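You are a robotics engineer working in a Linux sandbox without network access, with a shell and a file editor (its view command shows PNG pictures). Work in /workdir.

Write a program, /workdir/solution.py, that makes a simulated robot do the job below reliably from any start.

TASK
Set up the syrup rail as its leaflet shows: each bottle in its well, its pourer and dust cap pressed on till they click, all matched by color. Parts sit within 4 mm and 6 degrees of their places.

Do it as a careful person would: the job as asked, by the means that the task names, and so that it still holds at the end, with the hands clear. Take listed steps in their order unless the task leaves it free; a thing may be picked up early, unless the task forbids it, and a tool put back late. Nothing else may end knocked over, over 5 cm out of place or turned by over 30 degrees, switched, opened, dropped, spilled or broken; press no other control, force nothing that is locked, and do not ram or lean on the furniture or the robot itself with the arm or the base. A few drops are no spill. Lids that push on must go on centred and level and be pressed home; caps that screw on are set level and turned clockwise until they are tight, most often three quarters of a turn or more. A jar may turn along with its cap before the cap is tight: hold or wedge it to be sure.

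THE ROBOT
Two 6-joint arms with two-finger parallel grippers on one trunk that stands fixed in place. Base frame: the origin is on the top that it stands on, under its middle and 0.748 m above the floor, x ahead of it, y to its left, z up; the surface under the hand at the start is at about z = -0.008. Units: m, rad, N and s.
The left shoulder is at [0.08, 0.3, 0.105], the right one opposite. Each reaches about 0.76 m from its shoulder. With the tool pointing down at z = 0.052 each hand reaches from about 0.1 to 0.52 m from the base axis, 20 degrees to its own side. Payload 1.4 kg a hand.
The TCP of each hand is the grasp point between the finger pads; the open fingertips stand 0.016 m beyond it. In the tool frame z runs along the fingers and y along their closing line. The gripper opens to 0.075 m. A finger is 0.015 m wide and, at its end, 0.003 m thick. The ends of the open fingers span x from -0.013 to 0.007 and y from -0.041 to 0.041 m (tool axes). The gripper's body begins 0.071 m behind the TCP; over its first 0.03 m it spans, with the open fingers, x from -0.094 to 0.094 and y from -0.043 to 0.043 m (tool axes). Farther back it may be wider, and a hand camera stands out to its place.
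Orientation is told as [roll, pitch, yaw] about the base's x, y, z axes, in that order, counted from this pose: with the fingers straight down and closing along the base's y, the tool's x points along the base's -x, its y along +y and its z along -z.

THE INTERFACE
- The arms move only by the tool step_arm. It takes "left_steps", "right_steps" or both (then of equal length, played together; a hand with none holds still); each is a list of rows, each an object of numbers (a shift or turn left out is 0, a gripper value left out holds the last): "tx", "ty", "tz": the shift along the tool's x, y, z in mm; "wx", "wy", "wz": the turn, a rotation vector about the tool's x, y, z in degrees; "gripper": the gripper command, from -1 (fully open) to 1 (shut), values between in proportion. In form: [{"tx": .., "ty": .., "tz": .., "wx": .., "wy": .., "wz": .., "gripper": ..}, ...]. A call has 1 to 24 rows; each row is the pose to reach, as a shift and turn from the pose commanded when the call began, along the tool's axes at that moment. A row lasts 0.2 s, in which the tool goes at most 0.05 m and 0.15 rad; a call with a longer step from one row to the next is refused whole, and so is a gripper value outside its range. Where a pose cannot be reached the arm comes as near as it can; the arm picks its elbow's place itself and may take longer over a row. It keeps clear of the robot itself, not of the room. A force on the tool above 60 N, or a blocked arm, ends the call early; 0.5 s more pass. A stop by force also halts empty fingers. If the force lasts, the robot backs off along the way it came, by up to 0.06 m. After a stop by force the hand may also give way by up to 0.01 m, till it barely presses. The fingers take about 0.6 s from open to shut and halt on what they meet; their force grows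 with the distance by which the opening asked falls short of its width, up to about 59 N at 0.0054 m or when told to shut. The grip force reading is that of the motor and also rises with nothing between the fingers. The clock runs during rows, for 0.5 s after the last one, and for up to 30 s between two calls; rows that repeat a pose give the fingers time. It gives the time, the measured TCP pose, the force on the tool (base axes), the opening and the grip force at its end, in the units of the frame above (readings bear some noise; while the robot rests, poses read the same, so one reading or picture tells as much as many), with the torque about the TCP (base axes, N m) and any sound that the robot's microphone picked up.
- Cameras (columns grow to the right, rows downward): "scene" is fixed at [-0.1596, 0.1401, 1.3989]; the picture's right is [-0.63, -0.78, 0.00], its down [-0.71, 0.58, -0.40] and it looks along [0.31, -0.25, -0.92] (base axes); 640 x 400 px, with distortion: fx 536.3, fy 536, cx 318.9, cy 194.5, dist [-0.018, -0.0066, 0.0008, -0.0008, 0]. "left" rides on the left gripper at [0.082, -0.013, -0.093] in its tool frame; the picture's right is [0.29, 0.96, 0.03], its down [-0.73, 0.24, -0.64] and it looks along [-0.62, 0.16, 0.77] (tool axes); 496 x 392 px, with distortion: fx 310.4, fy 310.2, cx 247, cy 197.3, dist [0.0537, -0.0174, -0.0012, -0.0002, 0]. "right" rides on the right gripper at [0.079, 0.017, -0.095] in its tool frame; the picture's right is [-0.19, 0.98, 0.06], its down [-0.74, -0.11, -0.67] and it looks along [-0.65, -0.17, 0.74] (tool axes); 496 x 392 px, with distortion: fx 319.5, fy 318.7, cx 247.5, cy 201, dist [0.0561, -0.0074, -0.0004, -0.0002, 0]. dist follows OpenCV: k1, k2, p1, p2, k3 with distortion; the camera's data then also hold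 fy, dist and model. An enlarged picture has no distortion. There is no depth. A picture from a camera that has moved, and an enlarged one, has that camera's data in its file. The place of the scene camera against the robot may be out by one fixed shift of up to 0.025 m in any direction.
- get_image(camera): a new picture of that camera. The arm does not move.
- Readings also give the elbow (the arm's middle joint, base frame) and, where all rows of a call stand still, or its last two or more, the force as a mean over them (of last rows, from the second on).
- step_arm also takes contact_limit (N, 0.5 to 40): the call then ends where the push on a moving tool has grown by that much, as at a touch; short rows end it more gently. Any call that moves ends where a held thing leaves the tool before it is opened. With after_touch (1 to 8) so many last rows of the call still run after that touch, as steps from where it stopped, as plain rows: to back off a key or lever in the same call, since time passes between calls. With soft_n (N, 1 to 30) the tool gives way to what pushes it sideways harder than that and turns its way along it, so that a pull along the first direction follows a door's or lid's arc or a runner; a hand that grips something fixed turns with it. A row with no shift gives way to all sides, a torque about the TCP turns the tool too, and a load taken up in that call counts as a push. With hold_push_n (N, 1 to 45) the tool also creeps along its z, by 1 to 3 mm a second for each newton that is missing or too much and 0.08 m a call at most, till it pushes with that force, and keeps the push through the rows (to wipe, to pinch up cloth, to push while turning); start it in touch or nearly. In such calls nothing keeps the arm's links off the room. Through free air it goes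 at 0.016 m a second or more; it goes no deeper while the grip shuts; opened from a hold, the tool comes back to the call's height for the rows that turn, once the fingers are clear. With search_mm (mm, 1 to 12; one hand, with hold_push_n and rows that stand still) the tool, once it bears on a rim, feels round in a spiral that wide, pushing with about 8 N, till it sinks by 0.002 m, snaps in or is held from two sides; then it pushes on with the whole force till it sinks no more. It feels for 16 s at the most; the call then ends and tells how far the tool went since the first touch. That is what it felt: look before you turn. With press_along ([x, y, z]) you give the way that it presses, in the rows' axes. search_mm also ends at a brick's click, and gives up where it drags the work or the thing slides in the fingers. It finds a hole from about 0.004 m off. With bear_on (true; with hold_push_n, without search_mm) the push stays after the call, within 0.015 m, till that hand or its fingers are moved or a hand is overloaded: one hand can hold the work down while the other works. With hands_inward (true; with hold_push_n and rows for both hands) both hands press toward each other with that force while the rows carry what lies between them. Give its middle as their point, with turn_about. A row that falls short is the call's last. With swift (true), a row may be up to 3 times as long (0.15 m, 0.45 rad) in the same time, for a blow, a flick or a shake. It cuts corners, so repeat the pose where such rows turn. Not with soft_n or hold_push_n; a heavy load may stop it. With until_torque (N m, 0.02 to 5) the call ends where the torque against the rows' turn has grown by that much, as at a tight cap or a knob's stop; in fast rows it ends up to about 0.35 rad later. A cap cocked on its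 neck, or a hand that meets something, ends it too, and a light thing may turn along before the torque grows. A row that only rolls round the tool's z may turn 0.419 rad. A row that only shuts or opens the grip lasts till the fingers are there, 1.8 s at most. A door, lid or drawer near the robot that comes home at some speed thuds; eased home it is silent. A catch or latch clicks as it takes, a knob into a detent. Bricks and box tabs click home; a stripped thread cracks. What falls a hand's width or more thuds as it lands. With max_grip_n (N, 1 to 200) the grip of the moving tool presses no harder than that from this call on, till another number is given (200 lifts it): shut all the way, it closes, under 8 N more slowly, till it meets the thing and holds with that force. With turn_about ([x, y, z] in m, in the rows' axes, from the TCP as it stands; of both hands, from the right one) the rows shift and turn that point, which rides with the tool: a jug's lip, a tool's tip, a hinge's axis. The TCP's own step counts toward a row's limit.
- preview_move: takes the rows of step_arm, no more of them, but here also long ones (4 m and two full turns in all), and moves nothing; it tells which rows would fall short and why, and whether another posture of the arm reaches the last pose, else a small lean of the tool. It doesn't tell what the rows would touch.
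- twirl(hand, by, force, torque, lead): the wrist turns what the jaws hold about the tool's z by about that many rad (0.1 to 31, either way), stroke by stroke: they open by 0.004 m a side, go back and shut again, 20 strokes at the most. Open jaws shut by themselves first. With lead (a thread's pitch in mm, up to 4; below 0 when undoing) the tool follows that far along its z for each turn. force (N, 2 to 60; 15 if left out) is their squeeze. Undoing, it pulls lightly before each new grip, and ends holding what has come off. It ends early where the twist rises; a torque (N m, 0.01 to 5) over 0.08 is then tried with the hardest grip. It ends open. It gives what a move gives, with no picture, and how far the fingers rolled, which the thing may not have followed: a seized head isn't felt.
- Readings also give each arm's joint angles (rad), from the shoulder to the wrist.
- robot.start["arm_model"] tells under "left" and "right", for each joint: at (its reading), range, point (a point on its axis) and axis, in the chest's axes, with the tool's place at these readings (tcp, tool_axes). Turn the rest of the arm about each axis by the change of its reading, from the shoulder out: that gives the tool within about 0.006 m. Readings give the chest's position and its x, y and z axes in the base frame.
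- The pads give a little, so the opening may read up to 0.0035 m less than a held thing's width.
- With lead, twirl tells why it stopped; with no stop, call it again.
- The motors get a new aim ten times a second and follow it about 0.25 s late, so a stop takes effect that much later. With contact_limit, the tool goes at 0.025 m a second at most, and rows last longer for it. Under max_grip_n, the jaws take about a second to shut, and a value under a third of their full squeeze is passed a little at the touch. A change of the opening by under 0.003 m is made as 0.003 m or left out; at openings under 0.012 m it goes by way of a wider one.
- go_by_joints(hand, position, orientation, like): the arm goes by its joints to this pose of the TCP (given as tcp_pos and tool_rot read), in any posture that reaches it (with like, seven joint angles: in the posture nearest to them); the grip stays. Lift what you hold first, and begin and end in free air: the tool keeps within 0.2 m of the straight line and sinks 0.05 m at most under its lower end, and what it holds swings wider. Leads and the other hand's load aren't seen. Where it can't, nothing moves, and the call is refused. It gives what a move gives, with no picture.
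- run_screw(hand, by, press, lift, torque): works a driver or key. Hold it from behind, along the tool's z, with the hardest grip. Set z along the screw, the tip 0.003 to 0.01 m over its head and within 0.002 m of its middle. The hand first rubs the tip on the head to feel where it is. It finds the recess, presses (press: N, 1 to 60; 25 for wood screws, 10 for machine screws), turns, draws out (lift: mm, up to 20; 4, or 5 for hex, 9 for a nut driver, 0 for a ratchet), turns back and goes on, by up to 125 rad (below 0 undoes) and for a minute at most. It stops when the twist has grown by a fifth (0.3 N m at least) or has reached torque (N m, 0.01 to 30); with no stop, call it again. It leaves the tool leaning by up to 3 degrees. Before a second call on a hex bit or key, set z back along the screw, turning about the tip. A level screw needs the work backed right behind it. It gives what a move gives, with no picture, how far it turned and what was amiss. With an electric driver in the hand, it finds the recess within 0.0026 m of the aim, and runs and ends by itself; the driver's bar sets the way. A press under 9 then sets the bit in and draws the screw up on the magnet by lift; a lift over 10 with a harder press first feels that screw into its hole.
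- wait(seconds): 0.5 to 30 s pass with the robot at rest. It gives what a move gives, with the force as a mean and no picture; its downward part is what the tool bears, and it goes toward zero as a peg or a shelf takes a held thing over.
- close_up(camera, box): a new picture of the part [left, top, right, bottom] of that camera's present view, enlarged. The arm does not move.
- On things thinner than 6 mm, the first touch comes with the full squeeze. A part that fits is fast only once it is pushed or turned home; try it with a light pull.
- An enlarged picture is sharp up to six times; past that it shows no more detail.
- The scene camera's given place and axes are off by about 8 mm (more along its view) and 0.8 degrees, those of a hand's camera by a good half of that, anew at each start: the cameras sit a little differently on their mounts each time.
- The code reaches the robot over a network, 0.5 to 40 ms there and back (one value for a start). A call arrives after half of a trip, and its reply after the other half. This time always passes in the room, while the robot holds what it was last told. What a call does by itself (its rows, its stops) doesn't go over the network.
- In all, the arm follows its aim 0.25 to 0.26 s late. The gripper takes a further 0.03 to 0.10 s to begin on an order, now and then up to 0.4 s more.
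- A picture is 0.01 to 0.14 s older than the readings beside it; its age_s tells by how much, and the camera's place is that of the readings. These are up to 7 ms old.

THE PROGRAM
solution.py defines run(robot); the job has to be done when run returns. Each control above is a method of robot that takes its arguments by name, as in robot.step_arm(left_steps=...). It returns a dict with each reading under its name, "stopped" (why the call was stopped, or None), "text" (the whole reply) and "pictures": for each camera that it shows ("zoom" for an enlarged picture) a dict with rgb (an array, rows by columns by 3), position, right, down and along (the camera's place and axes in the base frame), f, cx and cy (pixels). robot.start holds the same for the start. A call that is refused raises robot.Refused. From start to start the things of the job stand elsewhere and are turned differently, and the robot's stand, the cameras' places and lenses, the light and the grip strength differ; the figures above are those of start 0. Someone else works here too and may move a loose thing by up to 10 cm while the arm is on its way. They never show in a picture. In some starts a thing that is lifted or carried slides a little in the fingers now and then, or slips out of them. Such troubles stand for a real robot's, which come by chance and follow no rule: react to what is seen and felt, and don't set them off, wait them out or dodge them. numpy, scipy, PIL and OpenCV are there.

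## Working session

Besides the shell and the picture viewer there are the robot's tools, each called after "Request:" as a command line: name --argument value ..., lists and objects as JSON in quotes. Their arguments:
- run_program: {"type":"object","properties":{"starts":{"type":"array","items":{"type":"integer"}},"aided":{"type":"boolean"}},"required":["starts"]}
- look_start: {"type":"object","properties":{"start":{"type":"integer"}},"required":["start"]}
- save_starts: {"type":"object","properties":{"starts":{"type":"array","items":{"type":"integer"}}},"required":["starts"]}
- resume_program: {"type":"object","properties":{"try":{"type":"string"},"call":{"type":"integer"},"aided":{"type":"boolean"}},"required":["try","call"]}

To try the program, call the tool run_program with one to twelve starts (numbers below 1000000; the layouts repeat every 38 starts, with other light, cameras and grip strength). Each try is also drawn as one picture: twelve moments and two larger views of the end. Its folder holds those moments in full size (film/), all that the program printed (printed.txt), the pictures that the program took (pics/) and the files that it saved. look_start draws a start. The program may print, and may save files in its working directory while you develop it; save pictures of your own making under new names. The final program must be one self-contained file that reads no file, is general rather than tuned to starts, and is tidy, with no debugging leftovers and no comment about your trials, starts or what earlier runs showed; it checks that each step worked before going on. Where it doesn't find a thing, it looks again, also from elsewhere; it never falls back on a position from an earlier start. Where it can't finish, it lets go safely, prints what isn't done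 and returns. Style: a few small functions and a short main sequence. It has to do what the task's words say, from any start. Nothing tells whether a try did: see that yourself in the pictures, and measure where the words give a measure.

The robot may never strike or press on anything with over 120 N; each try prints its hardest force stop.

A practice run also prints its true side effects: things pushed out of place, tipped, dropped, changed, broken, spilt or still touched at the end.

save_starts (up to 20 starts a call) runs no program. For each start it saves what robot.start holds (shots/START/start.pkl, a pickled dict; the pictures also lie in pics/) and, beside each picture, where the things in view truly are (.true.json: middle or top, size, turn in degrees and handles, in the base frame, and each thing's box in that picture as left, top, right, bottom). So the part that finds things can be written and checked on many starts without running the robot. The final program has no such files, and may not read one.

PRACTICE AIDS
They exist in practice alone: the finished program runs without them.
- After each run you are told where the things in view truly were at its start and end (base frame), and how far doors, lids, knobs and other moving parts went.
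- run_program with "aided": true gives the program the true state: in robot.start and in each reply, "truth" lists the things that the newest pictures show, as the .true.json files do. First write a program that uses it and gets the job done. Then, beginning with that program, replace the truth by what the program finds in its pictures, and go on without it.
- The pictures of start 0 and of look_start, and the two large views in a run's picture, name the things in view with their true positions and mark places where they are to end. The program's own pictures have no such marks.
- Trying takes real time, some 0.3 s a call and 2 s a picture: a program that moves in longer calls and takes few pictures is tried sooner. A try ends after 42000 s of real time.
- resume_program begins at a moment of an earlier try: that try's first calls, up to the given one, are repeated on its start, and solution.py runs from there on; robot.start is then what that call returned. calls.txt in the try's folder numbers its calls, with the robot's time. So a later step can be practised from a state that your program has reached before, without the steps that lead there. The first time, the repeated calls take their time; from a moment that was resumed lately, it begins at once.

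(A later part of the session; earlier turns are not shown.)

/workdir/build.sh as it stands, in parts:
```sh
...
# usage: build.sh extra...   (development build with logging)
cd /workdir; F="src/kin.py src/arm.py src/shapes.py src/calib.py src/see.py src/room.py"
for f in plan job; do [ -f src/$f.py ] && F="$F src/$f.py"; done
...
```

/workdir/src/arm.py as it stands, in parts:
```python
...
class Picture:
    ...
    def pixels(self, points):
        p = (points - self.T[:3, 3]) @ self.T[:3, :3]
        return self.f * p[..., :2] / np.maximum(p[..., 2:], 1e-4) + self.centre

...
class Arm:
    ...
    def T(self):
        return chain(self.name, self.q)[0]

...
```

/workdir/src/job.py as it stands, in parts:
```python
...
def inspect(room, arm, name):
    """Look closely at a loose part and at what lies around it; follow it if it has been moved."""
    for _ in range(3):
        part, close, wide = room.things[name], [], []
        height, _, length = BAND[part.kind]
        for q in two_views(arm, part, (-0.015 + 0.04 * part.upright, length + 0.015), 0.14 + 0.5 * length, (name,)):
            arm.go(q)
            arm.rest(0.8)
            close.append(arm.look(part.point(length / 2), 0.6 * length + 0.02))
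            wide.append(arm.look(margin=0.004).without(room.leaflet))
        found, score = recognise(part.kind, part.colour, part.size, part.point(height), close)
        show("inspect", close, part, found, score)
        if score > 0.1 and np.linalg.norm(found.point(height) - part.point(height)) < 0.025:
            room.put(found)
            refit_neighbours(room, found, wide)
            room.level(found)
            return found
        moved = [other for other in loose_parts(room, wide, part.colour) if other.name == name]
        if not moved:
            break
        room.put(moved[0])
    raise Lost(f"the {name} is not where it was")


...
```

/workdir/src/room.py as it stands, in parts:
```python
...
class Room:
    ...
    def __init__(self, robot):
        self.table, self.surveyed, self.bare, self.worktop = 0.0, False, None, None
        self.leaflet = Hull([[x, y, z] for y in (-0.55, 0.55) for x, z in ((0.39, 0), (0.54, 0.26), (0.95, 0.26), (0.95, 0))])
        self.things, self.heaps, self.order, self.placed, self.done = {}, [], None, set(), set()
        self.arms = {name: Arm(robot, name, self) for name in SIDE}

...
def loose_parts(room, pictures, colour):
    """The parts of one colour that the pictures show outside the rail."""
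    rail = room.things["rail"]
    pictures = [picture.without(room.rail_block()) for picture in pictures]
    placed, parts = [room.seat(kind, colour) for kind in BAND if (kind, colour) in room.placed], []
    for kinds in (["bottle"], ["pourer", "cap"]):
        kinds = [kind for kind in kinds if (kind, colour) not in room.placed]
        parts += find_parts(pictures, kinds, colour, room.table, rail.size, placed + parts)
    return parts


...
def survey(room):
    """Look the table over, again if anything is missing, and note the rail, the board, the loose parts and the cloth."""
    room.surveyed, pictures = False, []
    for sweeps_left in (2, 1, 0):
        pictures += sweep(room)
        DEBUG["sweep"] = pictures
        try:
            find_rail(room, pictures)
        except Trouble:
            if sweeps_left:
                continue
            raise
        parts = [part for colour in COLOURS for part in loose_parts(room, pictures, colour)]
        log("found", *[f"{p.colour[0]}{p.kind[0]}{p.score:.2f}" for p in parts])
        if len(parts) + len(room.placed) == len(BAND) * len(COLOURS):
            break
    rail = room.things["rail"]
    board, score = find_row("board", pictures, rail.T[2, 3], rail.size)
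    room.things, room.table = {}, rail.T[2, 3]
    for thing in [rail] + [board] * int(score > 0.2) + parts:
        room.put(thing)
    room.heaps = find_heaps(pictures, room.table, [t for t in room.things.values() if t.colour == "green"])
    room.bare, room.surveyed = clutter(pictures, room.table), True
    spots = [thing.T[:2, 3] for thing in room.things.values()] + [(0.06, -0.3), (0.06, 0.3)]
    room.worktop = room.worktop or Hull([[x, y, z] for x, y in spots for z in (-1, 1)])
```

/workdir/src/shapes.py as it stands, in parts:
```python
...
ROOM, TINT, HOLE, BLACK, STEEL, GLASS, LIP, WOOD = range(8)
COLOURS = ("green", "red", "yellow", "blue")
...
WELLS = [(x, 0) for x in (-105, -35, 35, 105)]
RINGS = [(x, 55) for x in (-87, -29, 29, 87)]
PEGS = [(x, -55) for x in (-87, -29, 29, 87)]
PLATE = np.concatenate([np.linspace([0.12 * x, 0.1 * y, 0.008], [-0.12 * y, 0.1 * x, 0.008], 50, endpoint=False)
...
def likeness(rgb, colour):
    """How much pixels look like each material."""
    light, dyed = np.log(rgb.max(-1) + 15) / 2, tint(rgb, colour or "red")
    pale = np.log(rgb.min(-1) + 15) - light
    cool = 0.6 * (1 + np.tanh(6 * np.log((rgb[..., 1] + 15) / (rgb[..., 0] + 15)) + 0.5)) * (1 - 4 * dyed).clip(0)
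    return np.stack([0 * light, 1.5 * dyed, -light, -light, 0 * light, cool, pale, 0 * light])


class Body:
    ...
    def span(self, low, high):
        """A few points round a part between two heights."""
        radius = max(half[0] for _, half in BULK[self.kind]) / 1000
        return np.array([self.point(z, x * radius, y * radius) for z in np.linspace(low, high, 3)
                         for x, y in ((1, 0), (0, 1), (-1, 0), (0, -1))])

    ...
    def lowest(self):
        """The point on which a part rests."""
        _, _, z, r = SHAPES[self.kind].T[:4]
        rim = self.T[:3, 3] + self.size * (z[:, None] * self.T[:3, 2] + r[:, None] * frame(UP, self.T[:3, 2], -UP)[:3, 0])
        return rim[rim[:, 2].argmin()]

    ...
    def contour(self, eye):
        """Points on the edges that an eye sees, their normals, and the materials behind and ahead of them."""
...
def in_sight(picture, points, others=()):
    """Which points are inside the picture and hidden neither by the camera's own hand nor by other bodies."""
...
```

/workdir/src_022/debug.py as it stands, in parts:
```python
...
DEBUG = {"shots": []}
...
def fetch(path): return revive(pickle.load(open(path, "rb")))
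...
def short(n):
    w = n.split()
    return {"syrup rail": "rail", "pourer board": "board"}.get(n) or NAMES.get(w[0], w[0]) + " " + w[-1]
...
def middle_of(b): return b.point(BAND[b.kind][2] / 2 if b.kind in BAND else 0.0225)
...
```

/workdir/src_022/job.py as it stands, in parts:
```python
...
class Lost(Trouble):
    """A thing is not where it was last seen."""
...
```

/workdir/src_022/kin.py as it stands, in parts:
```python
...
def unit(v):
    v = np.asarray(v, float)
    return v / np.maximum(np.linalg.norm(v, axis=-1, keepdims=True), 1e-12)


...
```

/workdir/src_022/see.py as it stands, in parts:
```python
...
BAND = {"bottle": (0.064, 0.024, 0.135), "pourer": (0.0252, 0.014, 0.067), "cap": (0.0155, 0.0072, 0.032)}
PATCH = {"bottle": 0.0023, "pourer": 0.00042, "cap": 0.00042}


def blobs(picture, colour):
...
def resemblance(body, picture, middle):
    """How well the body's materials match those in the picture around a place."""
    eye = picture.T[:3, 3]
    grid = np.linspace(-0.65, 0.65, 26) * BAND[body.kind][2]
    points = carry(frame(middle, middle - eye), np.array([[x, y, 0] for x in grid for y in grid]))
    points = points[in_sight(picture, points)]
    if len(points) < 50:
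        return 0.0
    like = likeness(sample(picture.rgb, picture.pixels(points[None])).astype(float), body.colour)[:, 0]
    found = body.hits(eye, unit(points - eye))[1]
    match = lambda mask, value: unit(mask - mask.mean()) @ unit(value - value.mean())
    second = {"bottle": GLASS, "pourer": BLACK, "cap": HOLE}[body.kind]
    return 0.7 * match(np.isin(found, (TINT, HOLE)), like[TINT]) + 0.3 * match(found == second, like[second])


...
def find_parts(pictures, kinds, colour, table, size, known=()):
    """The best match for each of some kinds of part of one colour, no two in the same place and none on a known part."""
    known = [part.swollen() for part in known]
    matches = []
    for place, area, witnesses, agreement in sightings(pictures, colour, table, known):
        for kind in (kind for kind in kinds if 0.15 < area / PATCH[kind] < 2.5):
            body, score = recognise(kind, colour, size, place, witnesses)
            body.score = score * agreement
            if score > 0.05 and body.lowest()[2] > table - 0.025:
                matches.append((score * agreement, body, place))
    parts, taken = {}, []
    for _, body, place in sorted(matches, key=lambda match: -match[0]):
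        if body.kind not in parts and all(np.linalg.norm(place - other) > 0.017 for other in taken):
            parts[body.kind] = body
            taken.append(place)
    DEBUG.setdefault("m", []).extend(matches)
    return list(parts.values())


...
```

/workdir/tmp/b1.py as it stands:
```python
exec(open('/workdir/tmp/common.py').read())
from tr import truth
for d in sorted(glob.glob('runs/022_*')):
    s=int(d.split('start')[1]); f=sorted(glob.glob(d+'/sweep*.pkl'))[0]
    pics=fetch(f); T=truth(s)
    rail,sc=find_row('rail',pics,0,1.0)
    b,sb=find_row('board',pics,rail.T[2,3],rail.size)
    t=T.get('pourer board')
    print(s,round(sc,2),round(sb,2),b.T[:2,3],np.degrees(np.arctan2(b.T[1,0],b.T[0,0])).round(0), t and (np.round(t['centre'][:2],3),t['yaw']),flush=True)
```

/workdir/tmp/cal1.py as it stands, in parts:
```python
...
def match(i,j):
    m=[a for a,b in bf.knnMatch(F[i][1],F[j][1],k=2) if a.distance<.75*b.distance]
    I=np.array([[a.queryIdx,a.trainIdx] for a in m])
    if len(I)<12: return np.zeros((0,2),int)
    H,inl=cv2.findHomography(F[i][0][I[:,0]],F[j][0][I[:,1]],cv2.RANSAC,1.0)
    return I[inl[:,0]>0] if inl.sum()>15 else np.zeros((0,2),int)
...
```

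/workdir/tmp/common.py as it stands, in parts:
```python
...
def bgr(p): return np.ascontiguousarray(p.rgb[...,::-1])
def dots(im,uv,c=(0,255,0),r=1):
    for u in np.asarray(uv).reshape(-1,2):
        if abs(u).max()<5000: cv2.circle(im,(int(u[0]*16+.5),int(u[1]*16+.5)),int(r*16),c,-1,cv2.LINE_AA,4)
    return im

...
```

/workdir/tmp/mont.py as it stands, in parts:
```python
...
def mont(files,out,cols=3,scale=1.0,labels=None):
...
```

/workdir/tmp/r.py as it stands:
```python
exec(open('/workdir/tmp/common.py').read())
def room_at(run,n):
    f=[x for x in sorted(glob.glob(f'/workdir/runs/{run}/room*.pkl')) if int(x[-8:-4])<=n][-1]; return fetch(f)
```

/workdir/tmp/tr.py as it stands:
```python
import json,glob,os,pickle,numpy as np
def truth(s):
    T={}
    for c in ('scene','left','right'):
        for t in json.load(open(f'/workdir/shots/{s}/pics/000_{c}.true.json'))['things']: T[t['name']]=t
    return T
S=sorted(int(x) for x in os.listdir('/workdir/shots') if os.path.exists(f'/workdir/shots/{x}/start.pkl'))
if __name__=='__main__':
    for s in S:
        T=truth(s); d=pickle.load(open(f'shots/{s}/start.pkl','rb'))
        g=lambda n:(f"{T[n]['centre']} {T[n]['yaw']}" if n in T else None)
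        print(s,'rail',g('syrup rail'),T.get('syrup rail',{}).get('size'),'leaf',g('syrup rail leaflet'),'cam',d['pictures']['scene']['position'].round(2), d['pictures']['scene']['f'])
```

View /workdir/tmp/a.png

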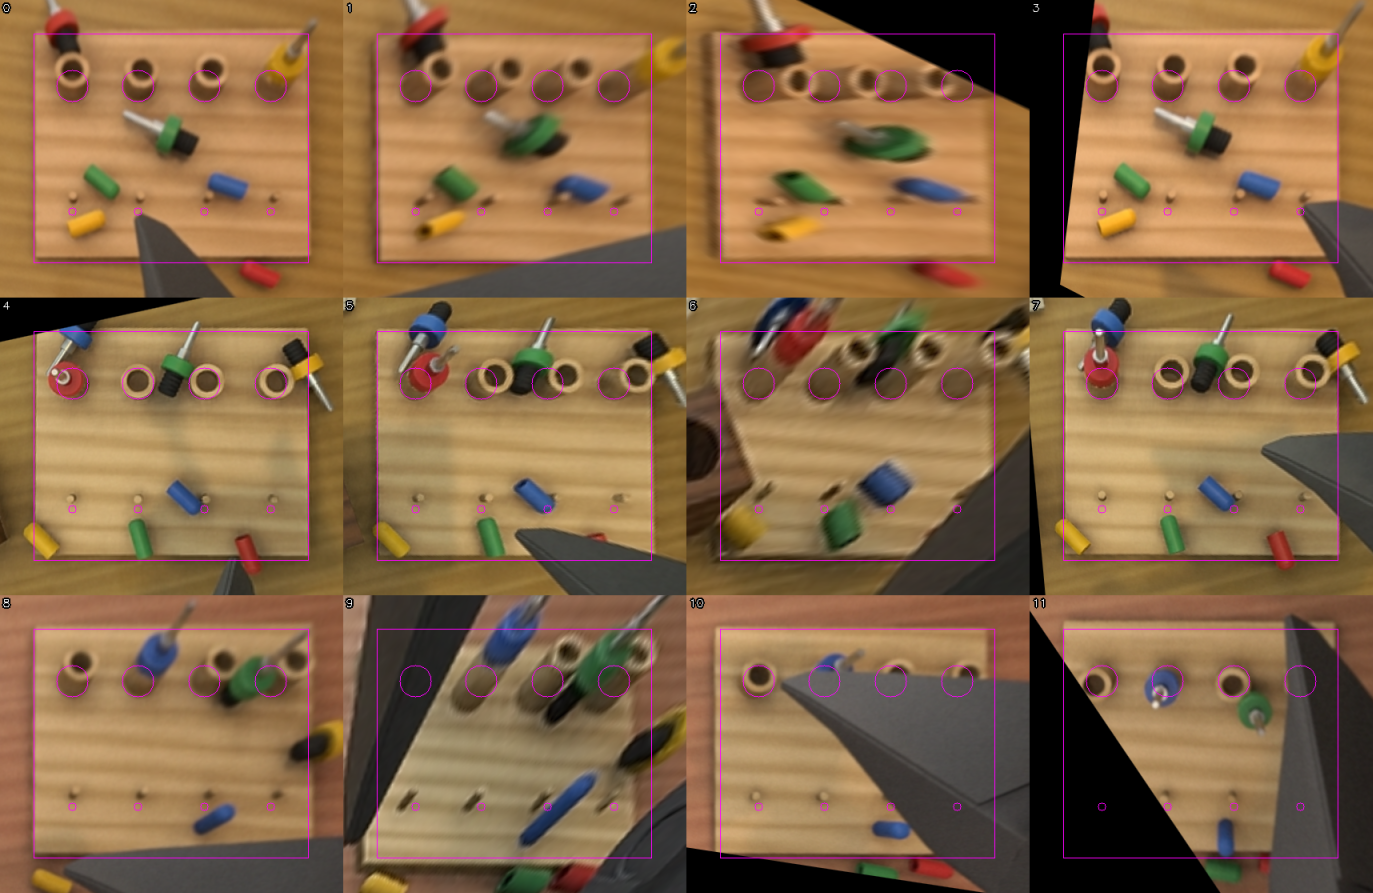

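```bash
cd /workdir && sed -i 's/RINGS = \[(x, 55)/RINGS = [(x, 50)/; s/PEGS = \[(x, -55)/PEGS = [(x, -50)/' src/shapes.py && cat > tmp/s6.py <<'E'
exec(open('/workdir/tmp/r.py').read())
from tr import truth
def judge(f):
    run=f.split('/')[-2]; n=int(f[-8:-4]); r=room_at(run,n); pics=fetch(f); s=int(run.split('start')[1])
    r.placed={tuple(d) for d in getattr(r,'placed',r.done)}
    tr={short(k):t for k,t in truth(s%38).items()} if s<38 else {}
    got={p.name:p for c in COLOURS for p in loose_parts(r,pics,c)}; out=[]; M=DEBUG.pop("m")
    for k in BAND:
        for c in COLOURS:
            n=f'{c} {k}'
            if (k,c) in r.placed: continue
            if n not in got: out.append(f'[{n} MISSING]'); continue
            g=got[n]; o=f'{c[0]}{k[0]}{g.score*100:.0f}'
            if n in tr:
                t=tr[n]; e=np.linalg.norm(middle_of(g)-t['centre']); dt=abs(np.degrees(np.arccos(g.T[2,2]))-t['tilt'])
                if e>.035 or dt>15: o+=f'[BAD {e*1000:.0f}mm {dt:.0f}deg]'
            out.append(o+'/%.0f'%(100*max([0]+[s for s,b,_ in M if b.name==n and np.linalg.norm(middle_of(b)-middle_of(g))>.03])))
    print(f[5:],*out,flush=True)
if __name__=='__main__':
    for f in sys.argv[1:]: judge(f)
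E
(timeout 550 python tmp/s6.py runs/022_start19/sweep0187.pkl runs/022_start20/sweep0195.pkl $(ls runs/022_start13/sweep*|head -1) $(ls runs/022_start7/sweep*|head -1) > tmp/s6.out 2>&1 &); timeout 550 python tmp/b1.py; sleep 45; cat tmp/s6.out
```

```text
11 0.69 0.57 [ 0.29 -0.52] -101.0 (array([ 0.28, -0.52]), -102.0)
13 0.56 0.42 [ 0.47 -0.35] -71.0 (array([ 0.46, -0.36]), -72.0)
19 0.56 0.44 [ 0.34 -0.17] -89.0 (array([ 0.35, -0.17]), -88.0)
2 0.67 0.44 [ 0.33 -0.24] -82.0 (array([ 0.32, -0.26]), -84.0)
20 0.7 0.45 [ 0.35 -0.46] -99.0 (array([ 0.35, -0.47]), -100.0)
30 0.67 0.54 [ 0.29 -0.4 ] -100.0 (array([ 0.28, -0.4 ]), -101.0)
4 0.54 0.5 [ 0.34 -0.44] -98.0 (array([ 0.32, -0.44]), -100.0)
7 0.62 0.37 [ 0.26 -0.42] -113.0 (array([ 0.29, -0.42]), -112.0)
022_start19/sweep0187.pkl gb9/0 rb26/0 yb5/0 bb8/0 gp10/6 rp14/8 yp7[BAD 548mm 68deg]/6 bp19/7 gc32/4 rc20/4 yc20/13 bc34/7
022_start20/sweep0195.pkl gb28/0 rb18/0 yb38/10 bb22/0 gp30/7 rp20/6 yp11/6 bp15/6 gc33/7 rc26/0 yc20/7 bc34/8
022_start13/sweep0202.pkl gb12/0 rb29/0 yb11/3 bb12/0 gp17/6 rp13/8 yp10/8 bp14/7 gc20/8 rc22/7 yc22/5 bc23/7
022_start7/sweep0183.pkl gb27/0 rb9/0 yb26/3 bb27/0 gp15/6 rp15/5 yp19/9 bp8/4 gc15/4 rc12[BAD 118mm 22deg]/9 yc24/13 bc12/4
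```

```bash
cd /workdir && cat > tmp/s7.py <<'E'
exec(open('/workdir/tmp/r.py').read())
from tr import truth
ims=[];lab=[]
for a in sys.argv[1:]:
    f,c,k=a.split(':'); run=f.split('/')[-2]; n=int(f[-8:-4]); r=room_at(run,n); pics=fetch(f); s=int(run.split('start')[1])
    r.placed={tuple(d) for d in getattr(r,'placed',r.done)}
    _rec=recognise; W={}
    def recognise(kind,colour,size,near,w):
        b,sc=_rec(kind,colour,size,near,w); W[id(b)]=(b,sc,w); return b,sc
    loose_parts(r,pics,c); M=DEBUG.pop('m'); recognise=_rec
    t={short(k):t for k,t in truth(s).items()}.get(f'{c} {k}') if s<38 else None; print(t and t['centre'])
    M=sorted([m for m in M if m[1].kind==k],key=lambda m:-m[0])[:3]
    for sc,b,_ in M:
        print(round(sc,3),round(W[id(b)][1],3),middle_of(b))
        for p in (W[id(b)][2]*3)[:3]:
            u=p.pixels(middle_of(b)); z=4; A=np.array([[z,0,130-z*u[0]],[0,z,130-z*u[1]]]); im=cv2.warpAffine(bgr(p),A,(260,260),flags=cv2.INTER_CUBIC)
            dots(im,(p.pixels(b.contour(p.T[:3,3])[0])-u)*z+130,(255,0,255),.7); ims.append(im); lab.append('%.2f %.2f'%(sc,W[id(b)][1]))
    while len(ims)%9: ims.append(ims[-1]*0); lab.append('')
mont(ims,'tmp/a.png',9,.7,lab)
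E
python tmp/s7.py runs/022_start19/sweep0187.pkl:yellow:pourer runs/022_start7/sweep0183.pkl:red:cap runs/022_start13/sweep0202.pkl:yellow:pourer
```

```text
[0.343, -0.347, 0.01]
0.065 0.195 [-0.04  0.04  0.09]
0.063 0.078 [ 0.31 -0.13  0.01]
0.051 0.078 [ 0.33 -0.36  0.01]
[0.162, -0.441, 0.003]
0.117 0.234 [ 0.11 -0.34  0.05]
0.094 0.282 [ 0.14 -0.44  0.  ]
0.067 0.093 [ 0.46 -0.48  0.01]
None
0.103 0.308 [0.02 0.24 0.06]
0.083 0.099 [ 0.38 -0.3   0.02]
0.075 0.106 [ 0.54 -0.41  0.03]
```

View /workdir/tmp/a.png

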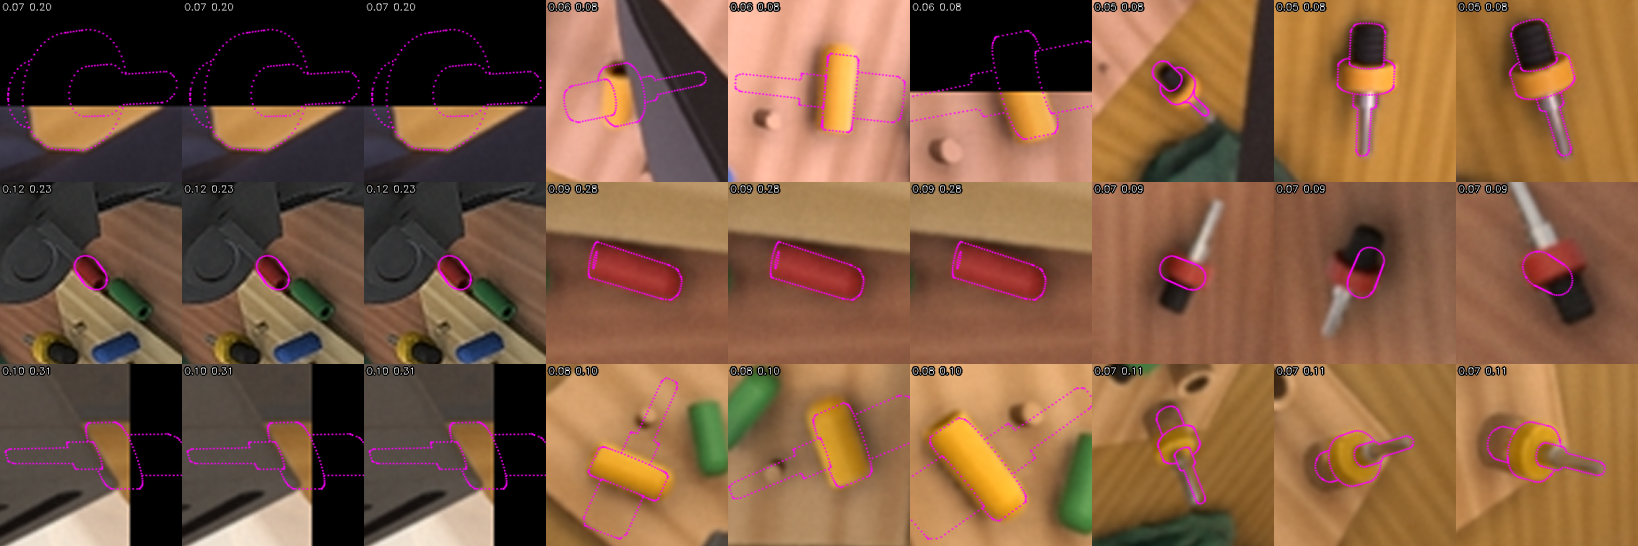

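```bash
cd /workdir && python - <<'E'
import sys; sys.path.insert(0,'tmp'); from ed import *
sub('src/shapes.py',"return np.stack([0 * light, 1.5 * dyed, -light, -light, 0 * light, cool, pale, 0 * light])","return np.stack([0 * light, 1.5 * dyed, -light, -light, 0.3 * cool, cool, pale, 0 * light])")
sub('src/see.py','''    match = lambda mask, value: unit(mask - mask.mean()) @ unit(value - value.mean())
    second = {"bottle": GLASS, "pourer": BLACK, "cap": HOLE}[body.kind]
    return 0.7 * match(np.isin(found, (TINT, HOLE)), like[TINT]) + 0.3 * match(found == second, like[second])
''','''    match = lambda mask, value: unit(mask - mask.mean()) @ unit(value - value.mean()) if mask.any() else 0.0
    beside = {cue: np.isin(found, (ROOM, cue) if cue != HOLE else (ROOM, TINT, HOLE)) for cue in CUES[body.kind]}
    return sum(weight * match(found[beside[cue]] == cue, like[cue, beside[cue]]) for cue, weight in CUES[body.kind].items())
''')
sub('src/see.py','''PATCH = {"bottle": 0.0023, "pourer": 0.00042, "cap": 0.00042}
''','''PATCH = {"bottle": 0.0023, "pourer": 0.00042, "cap": 0.00042}
CUES = {"bottle": {TINT: 0.7, GLASS: 0.3}, "pourer": {TINT: 0.4, BLACK: 0.3, STEEL: 0.4}, "cap": {TINT: 0.7, HOLE: 0.3}}
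''')
sub('src/see.py','''            body.score = score * agreement
            if score > 0.05 and body.lowest()[2] > table - 0.025:
                matches.append((score * agreement, body, place))
''','''            whole = max(in_sight(picture, body.span(0, BAND[kind][2])).mean() for picture in witnesses)
            resting = np.exp(-((body.lowest()[2] - table - 0.006) / 0.03) ** 2)
            body.score = score * agreement * whole * resting
            if score * whole * resting > 0.05:
                matches.append((score * agreement * whole * resting, body, place))
''')
sub('src/room.py','''        parts += find_parts(pictures, kinds, colour, room.table, rail.size, placed + parts)''','''        parts += find_parts(pictures, kinds, colour, room.table, rail.size, placed + parts + doubted)''')
sub('src/room.py','''    for kinds in (["bottle"], ["pourer", "cap"]):
        kinds = [kind for kind in kinds if (kind, colour) not in room.placed]
''','''    for kinds in (["bottle"], ["pourer", "cap"]):
        kinds = [kind for kind in kinds if (kind, colour) not in room.placed]
        doubted = [part for part in room.doubted if part.colour == colour and part.kind in kinds]
''')
sub('src/room.py','''        self.things, self.heaps, self.order, self.placed, self.done = {}, [], None, set(), set()''','''        self.things, self.heaps, self.doubted, self.order, self.placed, self.done = {}, [], [], None, set(), set()''')
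sub('src/room.py','''        if len(parts) + len(room.placed) == len(BAND) * len(COLOURS):
            break
''','''        room.doubted = []
        if len(parts) + len(room.placed) == len(BAND) * len(COLOURS):
            break
''')
sub('src/job.py','''    raise Lost(f"the {name} is not where it was")''','''    room.doubted.append(part)
    raise Lost(f"the {name} is not where it was")''')
E
sed -i 's/r.placed={tuple(d) for d in getattr(r,.placed.,r.done)}/r.placed={tuple(d) for d in getattr(r,"placed",r.done)}; r.doubted=[]/' tmp/s6.py tmp/s7.py
F=$(for s in 2 4 7 11; do ls runs/022_start$s/sweep*|head -1; done); G=$(for s in 13 19 20 30; do ls runs/022_start$s/sweep*|head -1; done)
(timeout 550 python tmp/s6.py $F > tmp/s6.out 2>&1 &); timeout 550 python tmp/s6.py $G; sleep 20; cat tmp/s6.out; cat tmp/t1.py
```

```text
022_start13/sweep0202.pkl gb12/0 rb29/0 yb11/3 bb12/0 gp17/6 rp13/8 yp10/8 bp14/7 gc20/8 rc22/7 yc22/5 bc23/7
022_start19/sweep0187.pkl gb9/0 rb26/0 yb5/0 bb8/0 gp10/6 rp14/8 yp7[BAD 548mm 68deg]/6 bp19/7 gc32/4 rc20/4 yc20/13 bc34/7
022_start20/sweep0195.pkl gb28/0 rb18/0 yb38/10 bb22/0 gp30/7 rp20/6 yp11/6 bp15/6 gc33/7 rc26/0 yc20/7 bc34/8
022_start30/sweep0182.pkl gb21/0 rb13/0 yb25/0 bb19/0 gp19/7 rp14/7 yp24/8 bp20/7 gc20/8 rc25/10 yc17/7 bc33/9
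022_start2/sweep0182.pkl gb9/0 rb15/0 yb29/0 bb21/0 gp14/6 rp15/4 yp31/6 bp20/3 gc23/4 rc13/3 yc15/8 bc17/5
022_start4/sweep0186.pkl gb19/0 rb22/0 yb17/0 bb21/0 gp6[BAD 514mm 80deg]/6 rp24/4 yp11/7 bp14/0 gc14/7 rc12/8 yc12[BAD 20mm 19deg]/6 bc13/6
022_start7/sweep0183.pkl gb27/0 rb9/0 yb26/3 bb27/0 gp15/6 rp15/5 yp19/9 bp8/4 gc15/4 rc12[BAD 118mm 22deg]/9 yc24/13 bc12/4
022_start11/sweep0199.pkl gb23/0 rb11/0 yb19/0 bb24/0 gp14/12 rp19/6 yp18/6 bp19/5 gc27/5 rc21/7 yc16/10 bc18/5
exec(open('/workdir/tmp/common.py').read())
import collections
R=collections.defaultdict(list)
for f in sorted(glob.glob('runs/022*/s0*.pkl')+glob.glob('runs/022*/s1*.pkl')):
    tag=f[:-4].split('_')[-1]
    if tag not in sys.argv[1:]: continue
    d=fetch(f); b=d['before']; P=d['pictures']
    if tag=='hover': o,s=locate(b,P,.008,(.03,.03,0))
    if tag=='stack': o,s=locate(b,P,.025)
    if tag=='aim': o,s=locate(b,P,.006)
    if tag=='rail': o,s=locate(b,P,.025,(0,0,.03))
    if tag=='held': o,s=fit(b,P,REACHES[b.kind],(0.0005, 0.004, 0.008, 0.2, 0.02, 0, 0))
    if tag=='inspect': o,s=recognise(b.kind,b.colour,b.size,b.point(BAND[b.kind][0]),P)
    R[tag,b.kind].append((round(float(s),2),round(float(np.linalg.norm(middle_of(o)-middle_of(d['found']))*1000),1),f.split('start')[1].replace('/s',':')[:7],(b.colour or ' ')[0]))
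for k,v in R.items():
    print(k,len(v),np.percentile([x[0] for x in v],[10,50,90]),np.percentile([x[1] for x in v],[50,90]),'\n  low',sorted(v)[:5],'\n  far',sorted(v,key=lambda x:-x[1])[:5])Traceback (most recent call last):
  File "<stdin>", line 2, in <module>
  File "/workdir/tmp/ed.py", line 2, in sub
    f='/workdir/src/'+f+'.py'; s=open(f).read(); assert s.count(a)==1,(f,a,s.count(a)); open(f,'w').write(s.replace(a,b))
                                 ~~~~^^^
FileNotFoundError: [Errno 2] No such file or directory: '/workdir/src/src/shapes.py.py'
```

```bash
cd /workdir && (timeout 500 python tmp/t1.py inspect > tmp/t1_old.out 2>&1 &) ; sleep 5; python - <<'E'
import sys; sys.path.insert(0,'tmp'); from ed import *
sub('shapes',"return np.stack([0 * light, 1.5 * dyed, -light, -light, 0 * light, cool, pale, 0 * light])","return np.stack([0 * light, 1.5 * dyed, -light, -light, 0.3 * cool, cool, pale, 0 * light])")
sub('see','''    match = lambda mask, value: unit(mask - mask.mean()) @ unit(value - value.mean())
    second = {"bottle": GLASS, "pourer": BLACK, "cap": HOLE}[body.kind]
    return 0.7 * match(np.isin(found, (TINT, HOLE)), like[TINT]) + 0.3 * match(found == second, like[second])
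''','''    match = lambda mask, value: unit(mask - mask.mean()) @ unit(value - value.mean()) if mask.any() else 0.0
    beside = {cue: np.isin(found, (ROOM, cue)) for cue in CUES[body.kind]}
    return sum(weight * match(found[beside[cue]] == cue, like[cue, beside[cue]]) for cue, weight in CUES[body.kind].items())
''')
sub('see','''PATCH = {"bottle": 0.0023, "pourer": 0.00042, "cap": 0.00042}
''','''PATCH = {"bottle": 0.0023, "pourer": 0.00042, "cap": 0.00042}
CUES = {"bottle": {TINT: 0.7, GLASS: 0.3}, "pourer": {TINT: 0.4, BLACK: 0.3, STEEL: 0.4}, "cap": {TINT: 0.7, HOLE: 0.3}}
''')
sub('see','''            body.score = score * agreement
            if score > 0.05 and body.lowest()[2] > table - 0.025:
                matches.append((score * agreement, body, place))
''','''            score *= max(in_sight(picture, body.span(0, BAND[kind][2])).mean() for picture in witnesses)
            score *= np.exp(-((body.lowest()[2] - table - 0.006) / 0.03) ** 2)
            body.score = score * agreement
            if score > 0.05:
                matches.append((score * agreement, body, place))
''')
sub('room','''        parts += find_parts(pictures, kinds, colour, room.table, rail.size, placed + parts)''','''        parts += find_parts(pictures, kinds, colour, room.table, rail.size, placed + parts + doubted)''')
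sub('room','''    for kinds in (["bottle"], ["pourer", "cap"]):
        kinds = [kind for kind in kinds if (kind, colour) not in room.placed]
''','''    for kinds in (["bottle"], ["pourer", "cap"]):
        kinds = [kind for kind in kinds if (kind, colour) not in room.placed]
        doubted = [part for part in room.doubted if part.colour == colour and part.kind in kinds]
''')
sub('room','''        self.things, self.heaps, self.order, self.placed, self.done = {}, [], None, set(), set()''','''        self.things, self.heaps, self.doubted, self.order, self.placed, self.done = {}, [], [], None, set(), set()''')
sub('room','''        if len(parts) + len(room.placed) == len(BAND) * len(COLOURS):
            break
''','''        room.doubted = []
        if len(parts) + len(room.placed) == len(BAND) * len(COLOURS):
            break
''')
sub('job','''    raise Lost(f"the {name} is not where it was")''','''    room.doubted.append(part)
    raise Lost(f"the {name} is not where it was")''')
E
F=$(for s in 2 4 7 11; do ls runs/022_start$s/sweep*|head -1; done); G=$(for s in 13 19 20 30; do ls runs/022_start$s/sweep*|head -1; done)
timeout 550 python tmp/s6.py $G $F; cat tmp/t1_old.out;  timeout 300 python tmp/t1.py inspect
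```

```text
022_start13/sweep0202.pkl gb11/0 rb20/0 yb10/0 bb12/0 gp16/0 rp10/0 yp6/4 bp10/4 gc18/8 rc18/6 yc19/4 bc19/7
022_start19/sweep0187.pkl gb6/0 rb19/0 yb4/0 bb8/0 gp8/0 rp10/0 yp4/0 bp12/0 gc21/4 rc15/4 yc18/3 bc27/7
022_start20/sweep0195.pkl gb26/0 rb17/0 yb33/0 bb20/0 gp24/0 rp11/0 yp12/0 bp13/0 gc31/7 rc24/0 yc18/7 bc33/7
022_start30/sweep0182.pkl gb20/0 rb12/0 yb25/0 bb18/0 gp18/0 rp15/0 yp22/0 bp19/4 gc21/7 rc25/9 yc14/7 bc32/8
022_start2/sweep0182.pkl gb9/0 rb14/0 yb24/0 bb16/0 gp15/4 rp13/2 yp29/0 bp16/0 gc23/4 rc12/0 yc15/7 bc17/5
022_start4/sweep0186.pkl gb18/0 rb19/0 yb15/0 bb17/0 gp6/0 rp23/0 yp11/0 bp15/0 gc14/4 rc12/8 yc12[BAD 20mm 19deg]/6 bc10/4
022_start7/sweep0183.pkl gb25/0 rb7/0 yb21/0 bb16/0 gp13/0 rp10/2 yp12/0 bp7/0 gc11/4 rc8[BAD 104mm 21deg]/6 yc18/9 bc12/4
022_start11/sweep0199.pkl gb23/0 rb11/0 yb19/0 bb24/0 gp13/5 rp15/5 yp16/0 bp15/0 gc27/4 rc21/7 yc11/10 bc17/4
('inspect', 'bottle') 51 [0.19 0.39 0.51] [0.  1.6] 
  low [(0.0, 1.6, '19:0282', 'y'), (0.0, 2.0, '19:0272', 'y'), (0.0, 9.1, '13:0183', 'g'), (0.01, 24.9, '4:0356_', 'g'), (0.15, 0.1, '19:0453', 'y')] 
  far [(0.01, 24.9, '4:0356_', 'g'), (0.0, 9.1, '13:0183', 'g'), (0.24, 2.5, '13:0408', 'b'), (0.0, 2.0, '19:0272', 'y'), (0.41, 2.0, '30:0182', 'g')]
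('inspect', 'pourer') 48 [0.03 0.35 0.46] [0. 0.] 
  low [(0.0, 0.0, '11:0547', 'r'), (0.0, 0.0, '20:0426', 'g'), (0.0, 0.0, '20:0516', 'y'), (0.0, 0.0, '20:0681', 'g'), (0.0, 0.0, '4:0779_', 'r')] 
  far [(0.34, 0.0, '11:0462', 'g'), (0.37, 0.0, '11:0491', 'g'), (0.0, 0.0, '11:0547', 'r'), (0.42, 0.0, '11:0623', 'y'), (0.45, 0.0, '11:0680', 'b')]
('inspect', 'cap') 9 [0.33 0.35 0.41] [0.   0.22] 
  low [(0.33, 0.0, '2:1135_', 'r'), (0.33, 0.1, '2:1531_', 'g'), (0.34, 0.0, '2:1360_', 'g'), (0.35, 0.0, '2:1211_', 'y'), (0.35, 0.7, '2:0932_', 'g')] 
  far [(0.35, 0.7, '2:0932_', 'g'), (0.37, 0.1, '2:1165_', 'r'), (0.33, 0.1, '2:1531_', 'g'), (0.4, 0.0, '2:1103_', 'r'), (0.33, 0.0, '2:1135_', 'r')]
('inspect', 'bottle') 51 [0.19 0.4  0.51] [0.  1.6] 
  low [(0.0, 1.6, '19:0282', 'y'), (0.0, 2.0, '19:0272', 'y'), (0.0, 15.8, '13:0183', 'g'), (0.01, 24.9, '4:0356_', 'g'), (0.14, 0.1, '19:0453', 'y')] 
  far [(0.01, 24.9, '4:0356_', 'g'), (0.0, 15.8, '13:0183', 'g'), (0.24, 2.5, '13:0408', 'b'), (0.0, 2.0, '19:0272', 'y'), (0.41, 2.0, '30:0182', 'g')]
('inspect', 'pourer') 48 [0.01 0.34 0.49] [0.   0.13] 
  low [(0.0, 0.0, '11:0547', 'r'), (0.0, 0.0, '20:0426', 'g'), (0.0, 0.0, '20:0516', 'y'), (0.0, 0.0, '20:0681', 'g'), (0.0, 0.0, '4:0779_', 'r')] 
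  far [(0.04, 22.4, '30:0728', 'g'), (0.01, 20.4, '11:0775', 'r'), (0.03, 2.7, '30:0504', 'g'), (0.29, 1.4, '11:0744', 'r'), (0.3, 0.2, '11:0854', 'r')]
('inspect', 'cap') 9 [0.33 0.35 0.41] [0.   0.22] 
  low [(0.33, 0.0, '2:1135_', 'r'), (0.33, 0.1, '2:1531_', 'g'), (0.34, 0.0, '2:1360_', 'g'), (0.35, 0.0, '2:1211_', 'y'), (0.35, 0.7, '2:0932_', 'g')] 
  far [(0.35, 0.7, '2:0932_', 'g'), (0.37, 0.1, '2:1165_', 'r'), (0.33, 0.1, '2:1531_', 'g'), (0.4, 0.0, '2:1103_', 'r'), (0.33, 0.0, '2:1135_', 'r')]
```

```bash
cd /workdir && ./build.sh && (python -m pyflakes solution.py 2>&1 | head; python - <<'E'
import ast,builtins,symtable
src=open('/workdir/solution.py').read(); g={}; exec(src,g)
def walk(t):
    for s in t.get_symbols():
        if s.is_global() and s.is_referenced() and s.get_name() not in g and not hasattr(builtins,s.get_name()): print('undefined',s.get_name(),t.get_name())
    for c in t.get_children(): walk(c)
walk(symtable.symtable(src,'s','exec'))
E
); cat build.sh
```

```text
python3.13: No module named pyflakes
undefined x top
undefined y top
undefined at top
#!/bin/bash
# usage: build.sh extra...   (development build with logging)
cd /workdir; F="src/kin.py src/arm.py src/shapes.py src/calib.py src/see.py src/room.py"
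for f in plan job; do [ -f src/$f.py ] && F="$F src/$f.py"; done
cat $F src/debug.py "$@" > solution.py && python3 -m py_compile solution.py
```

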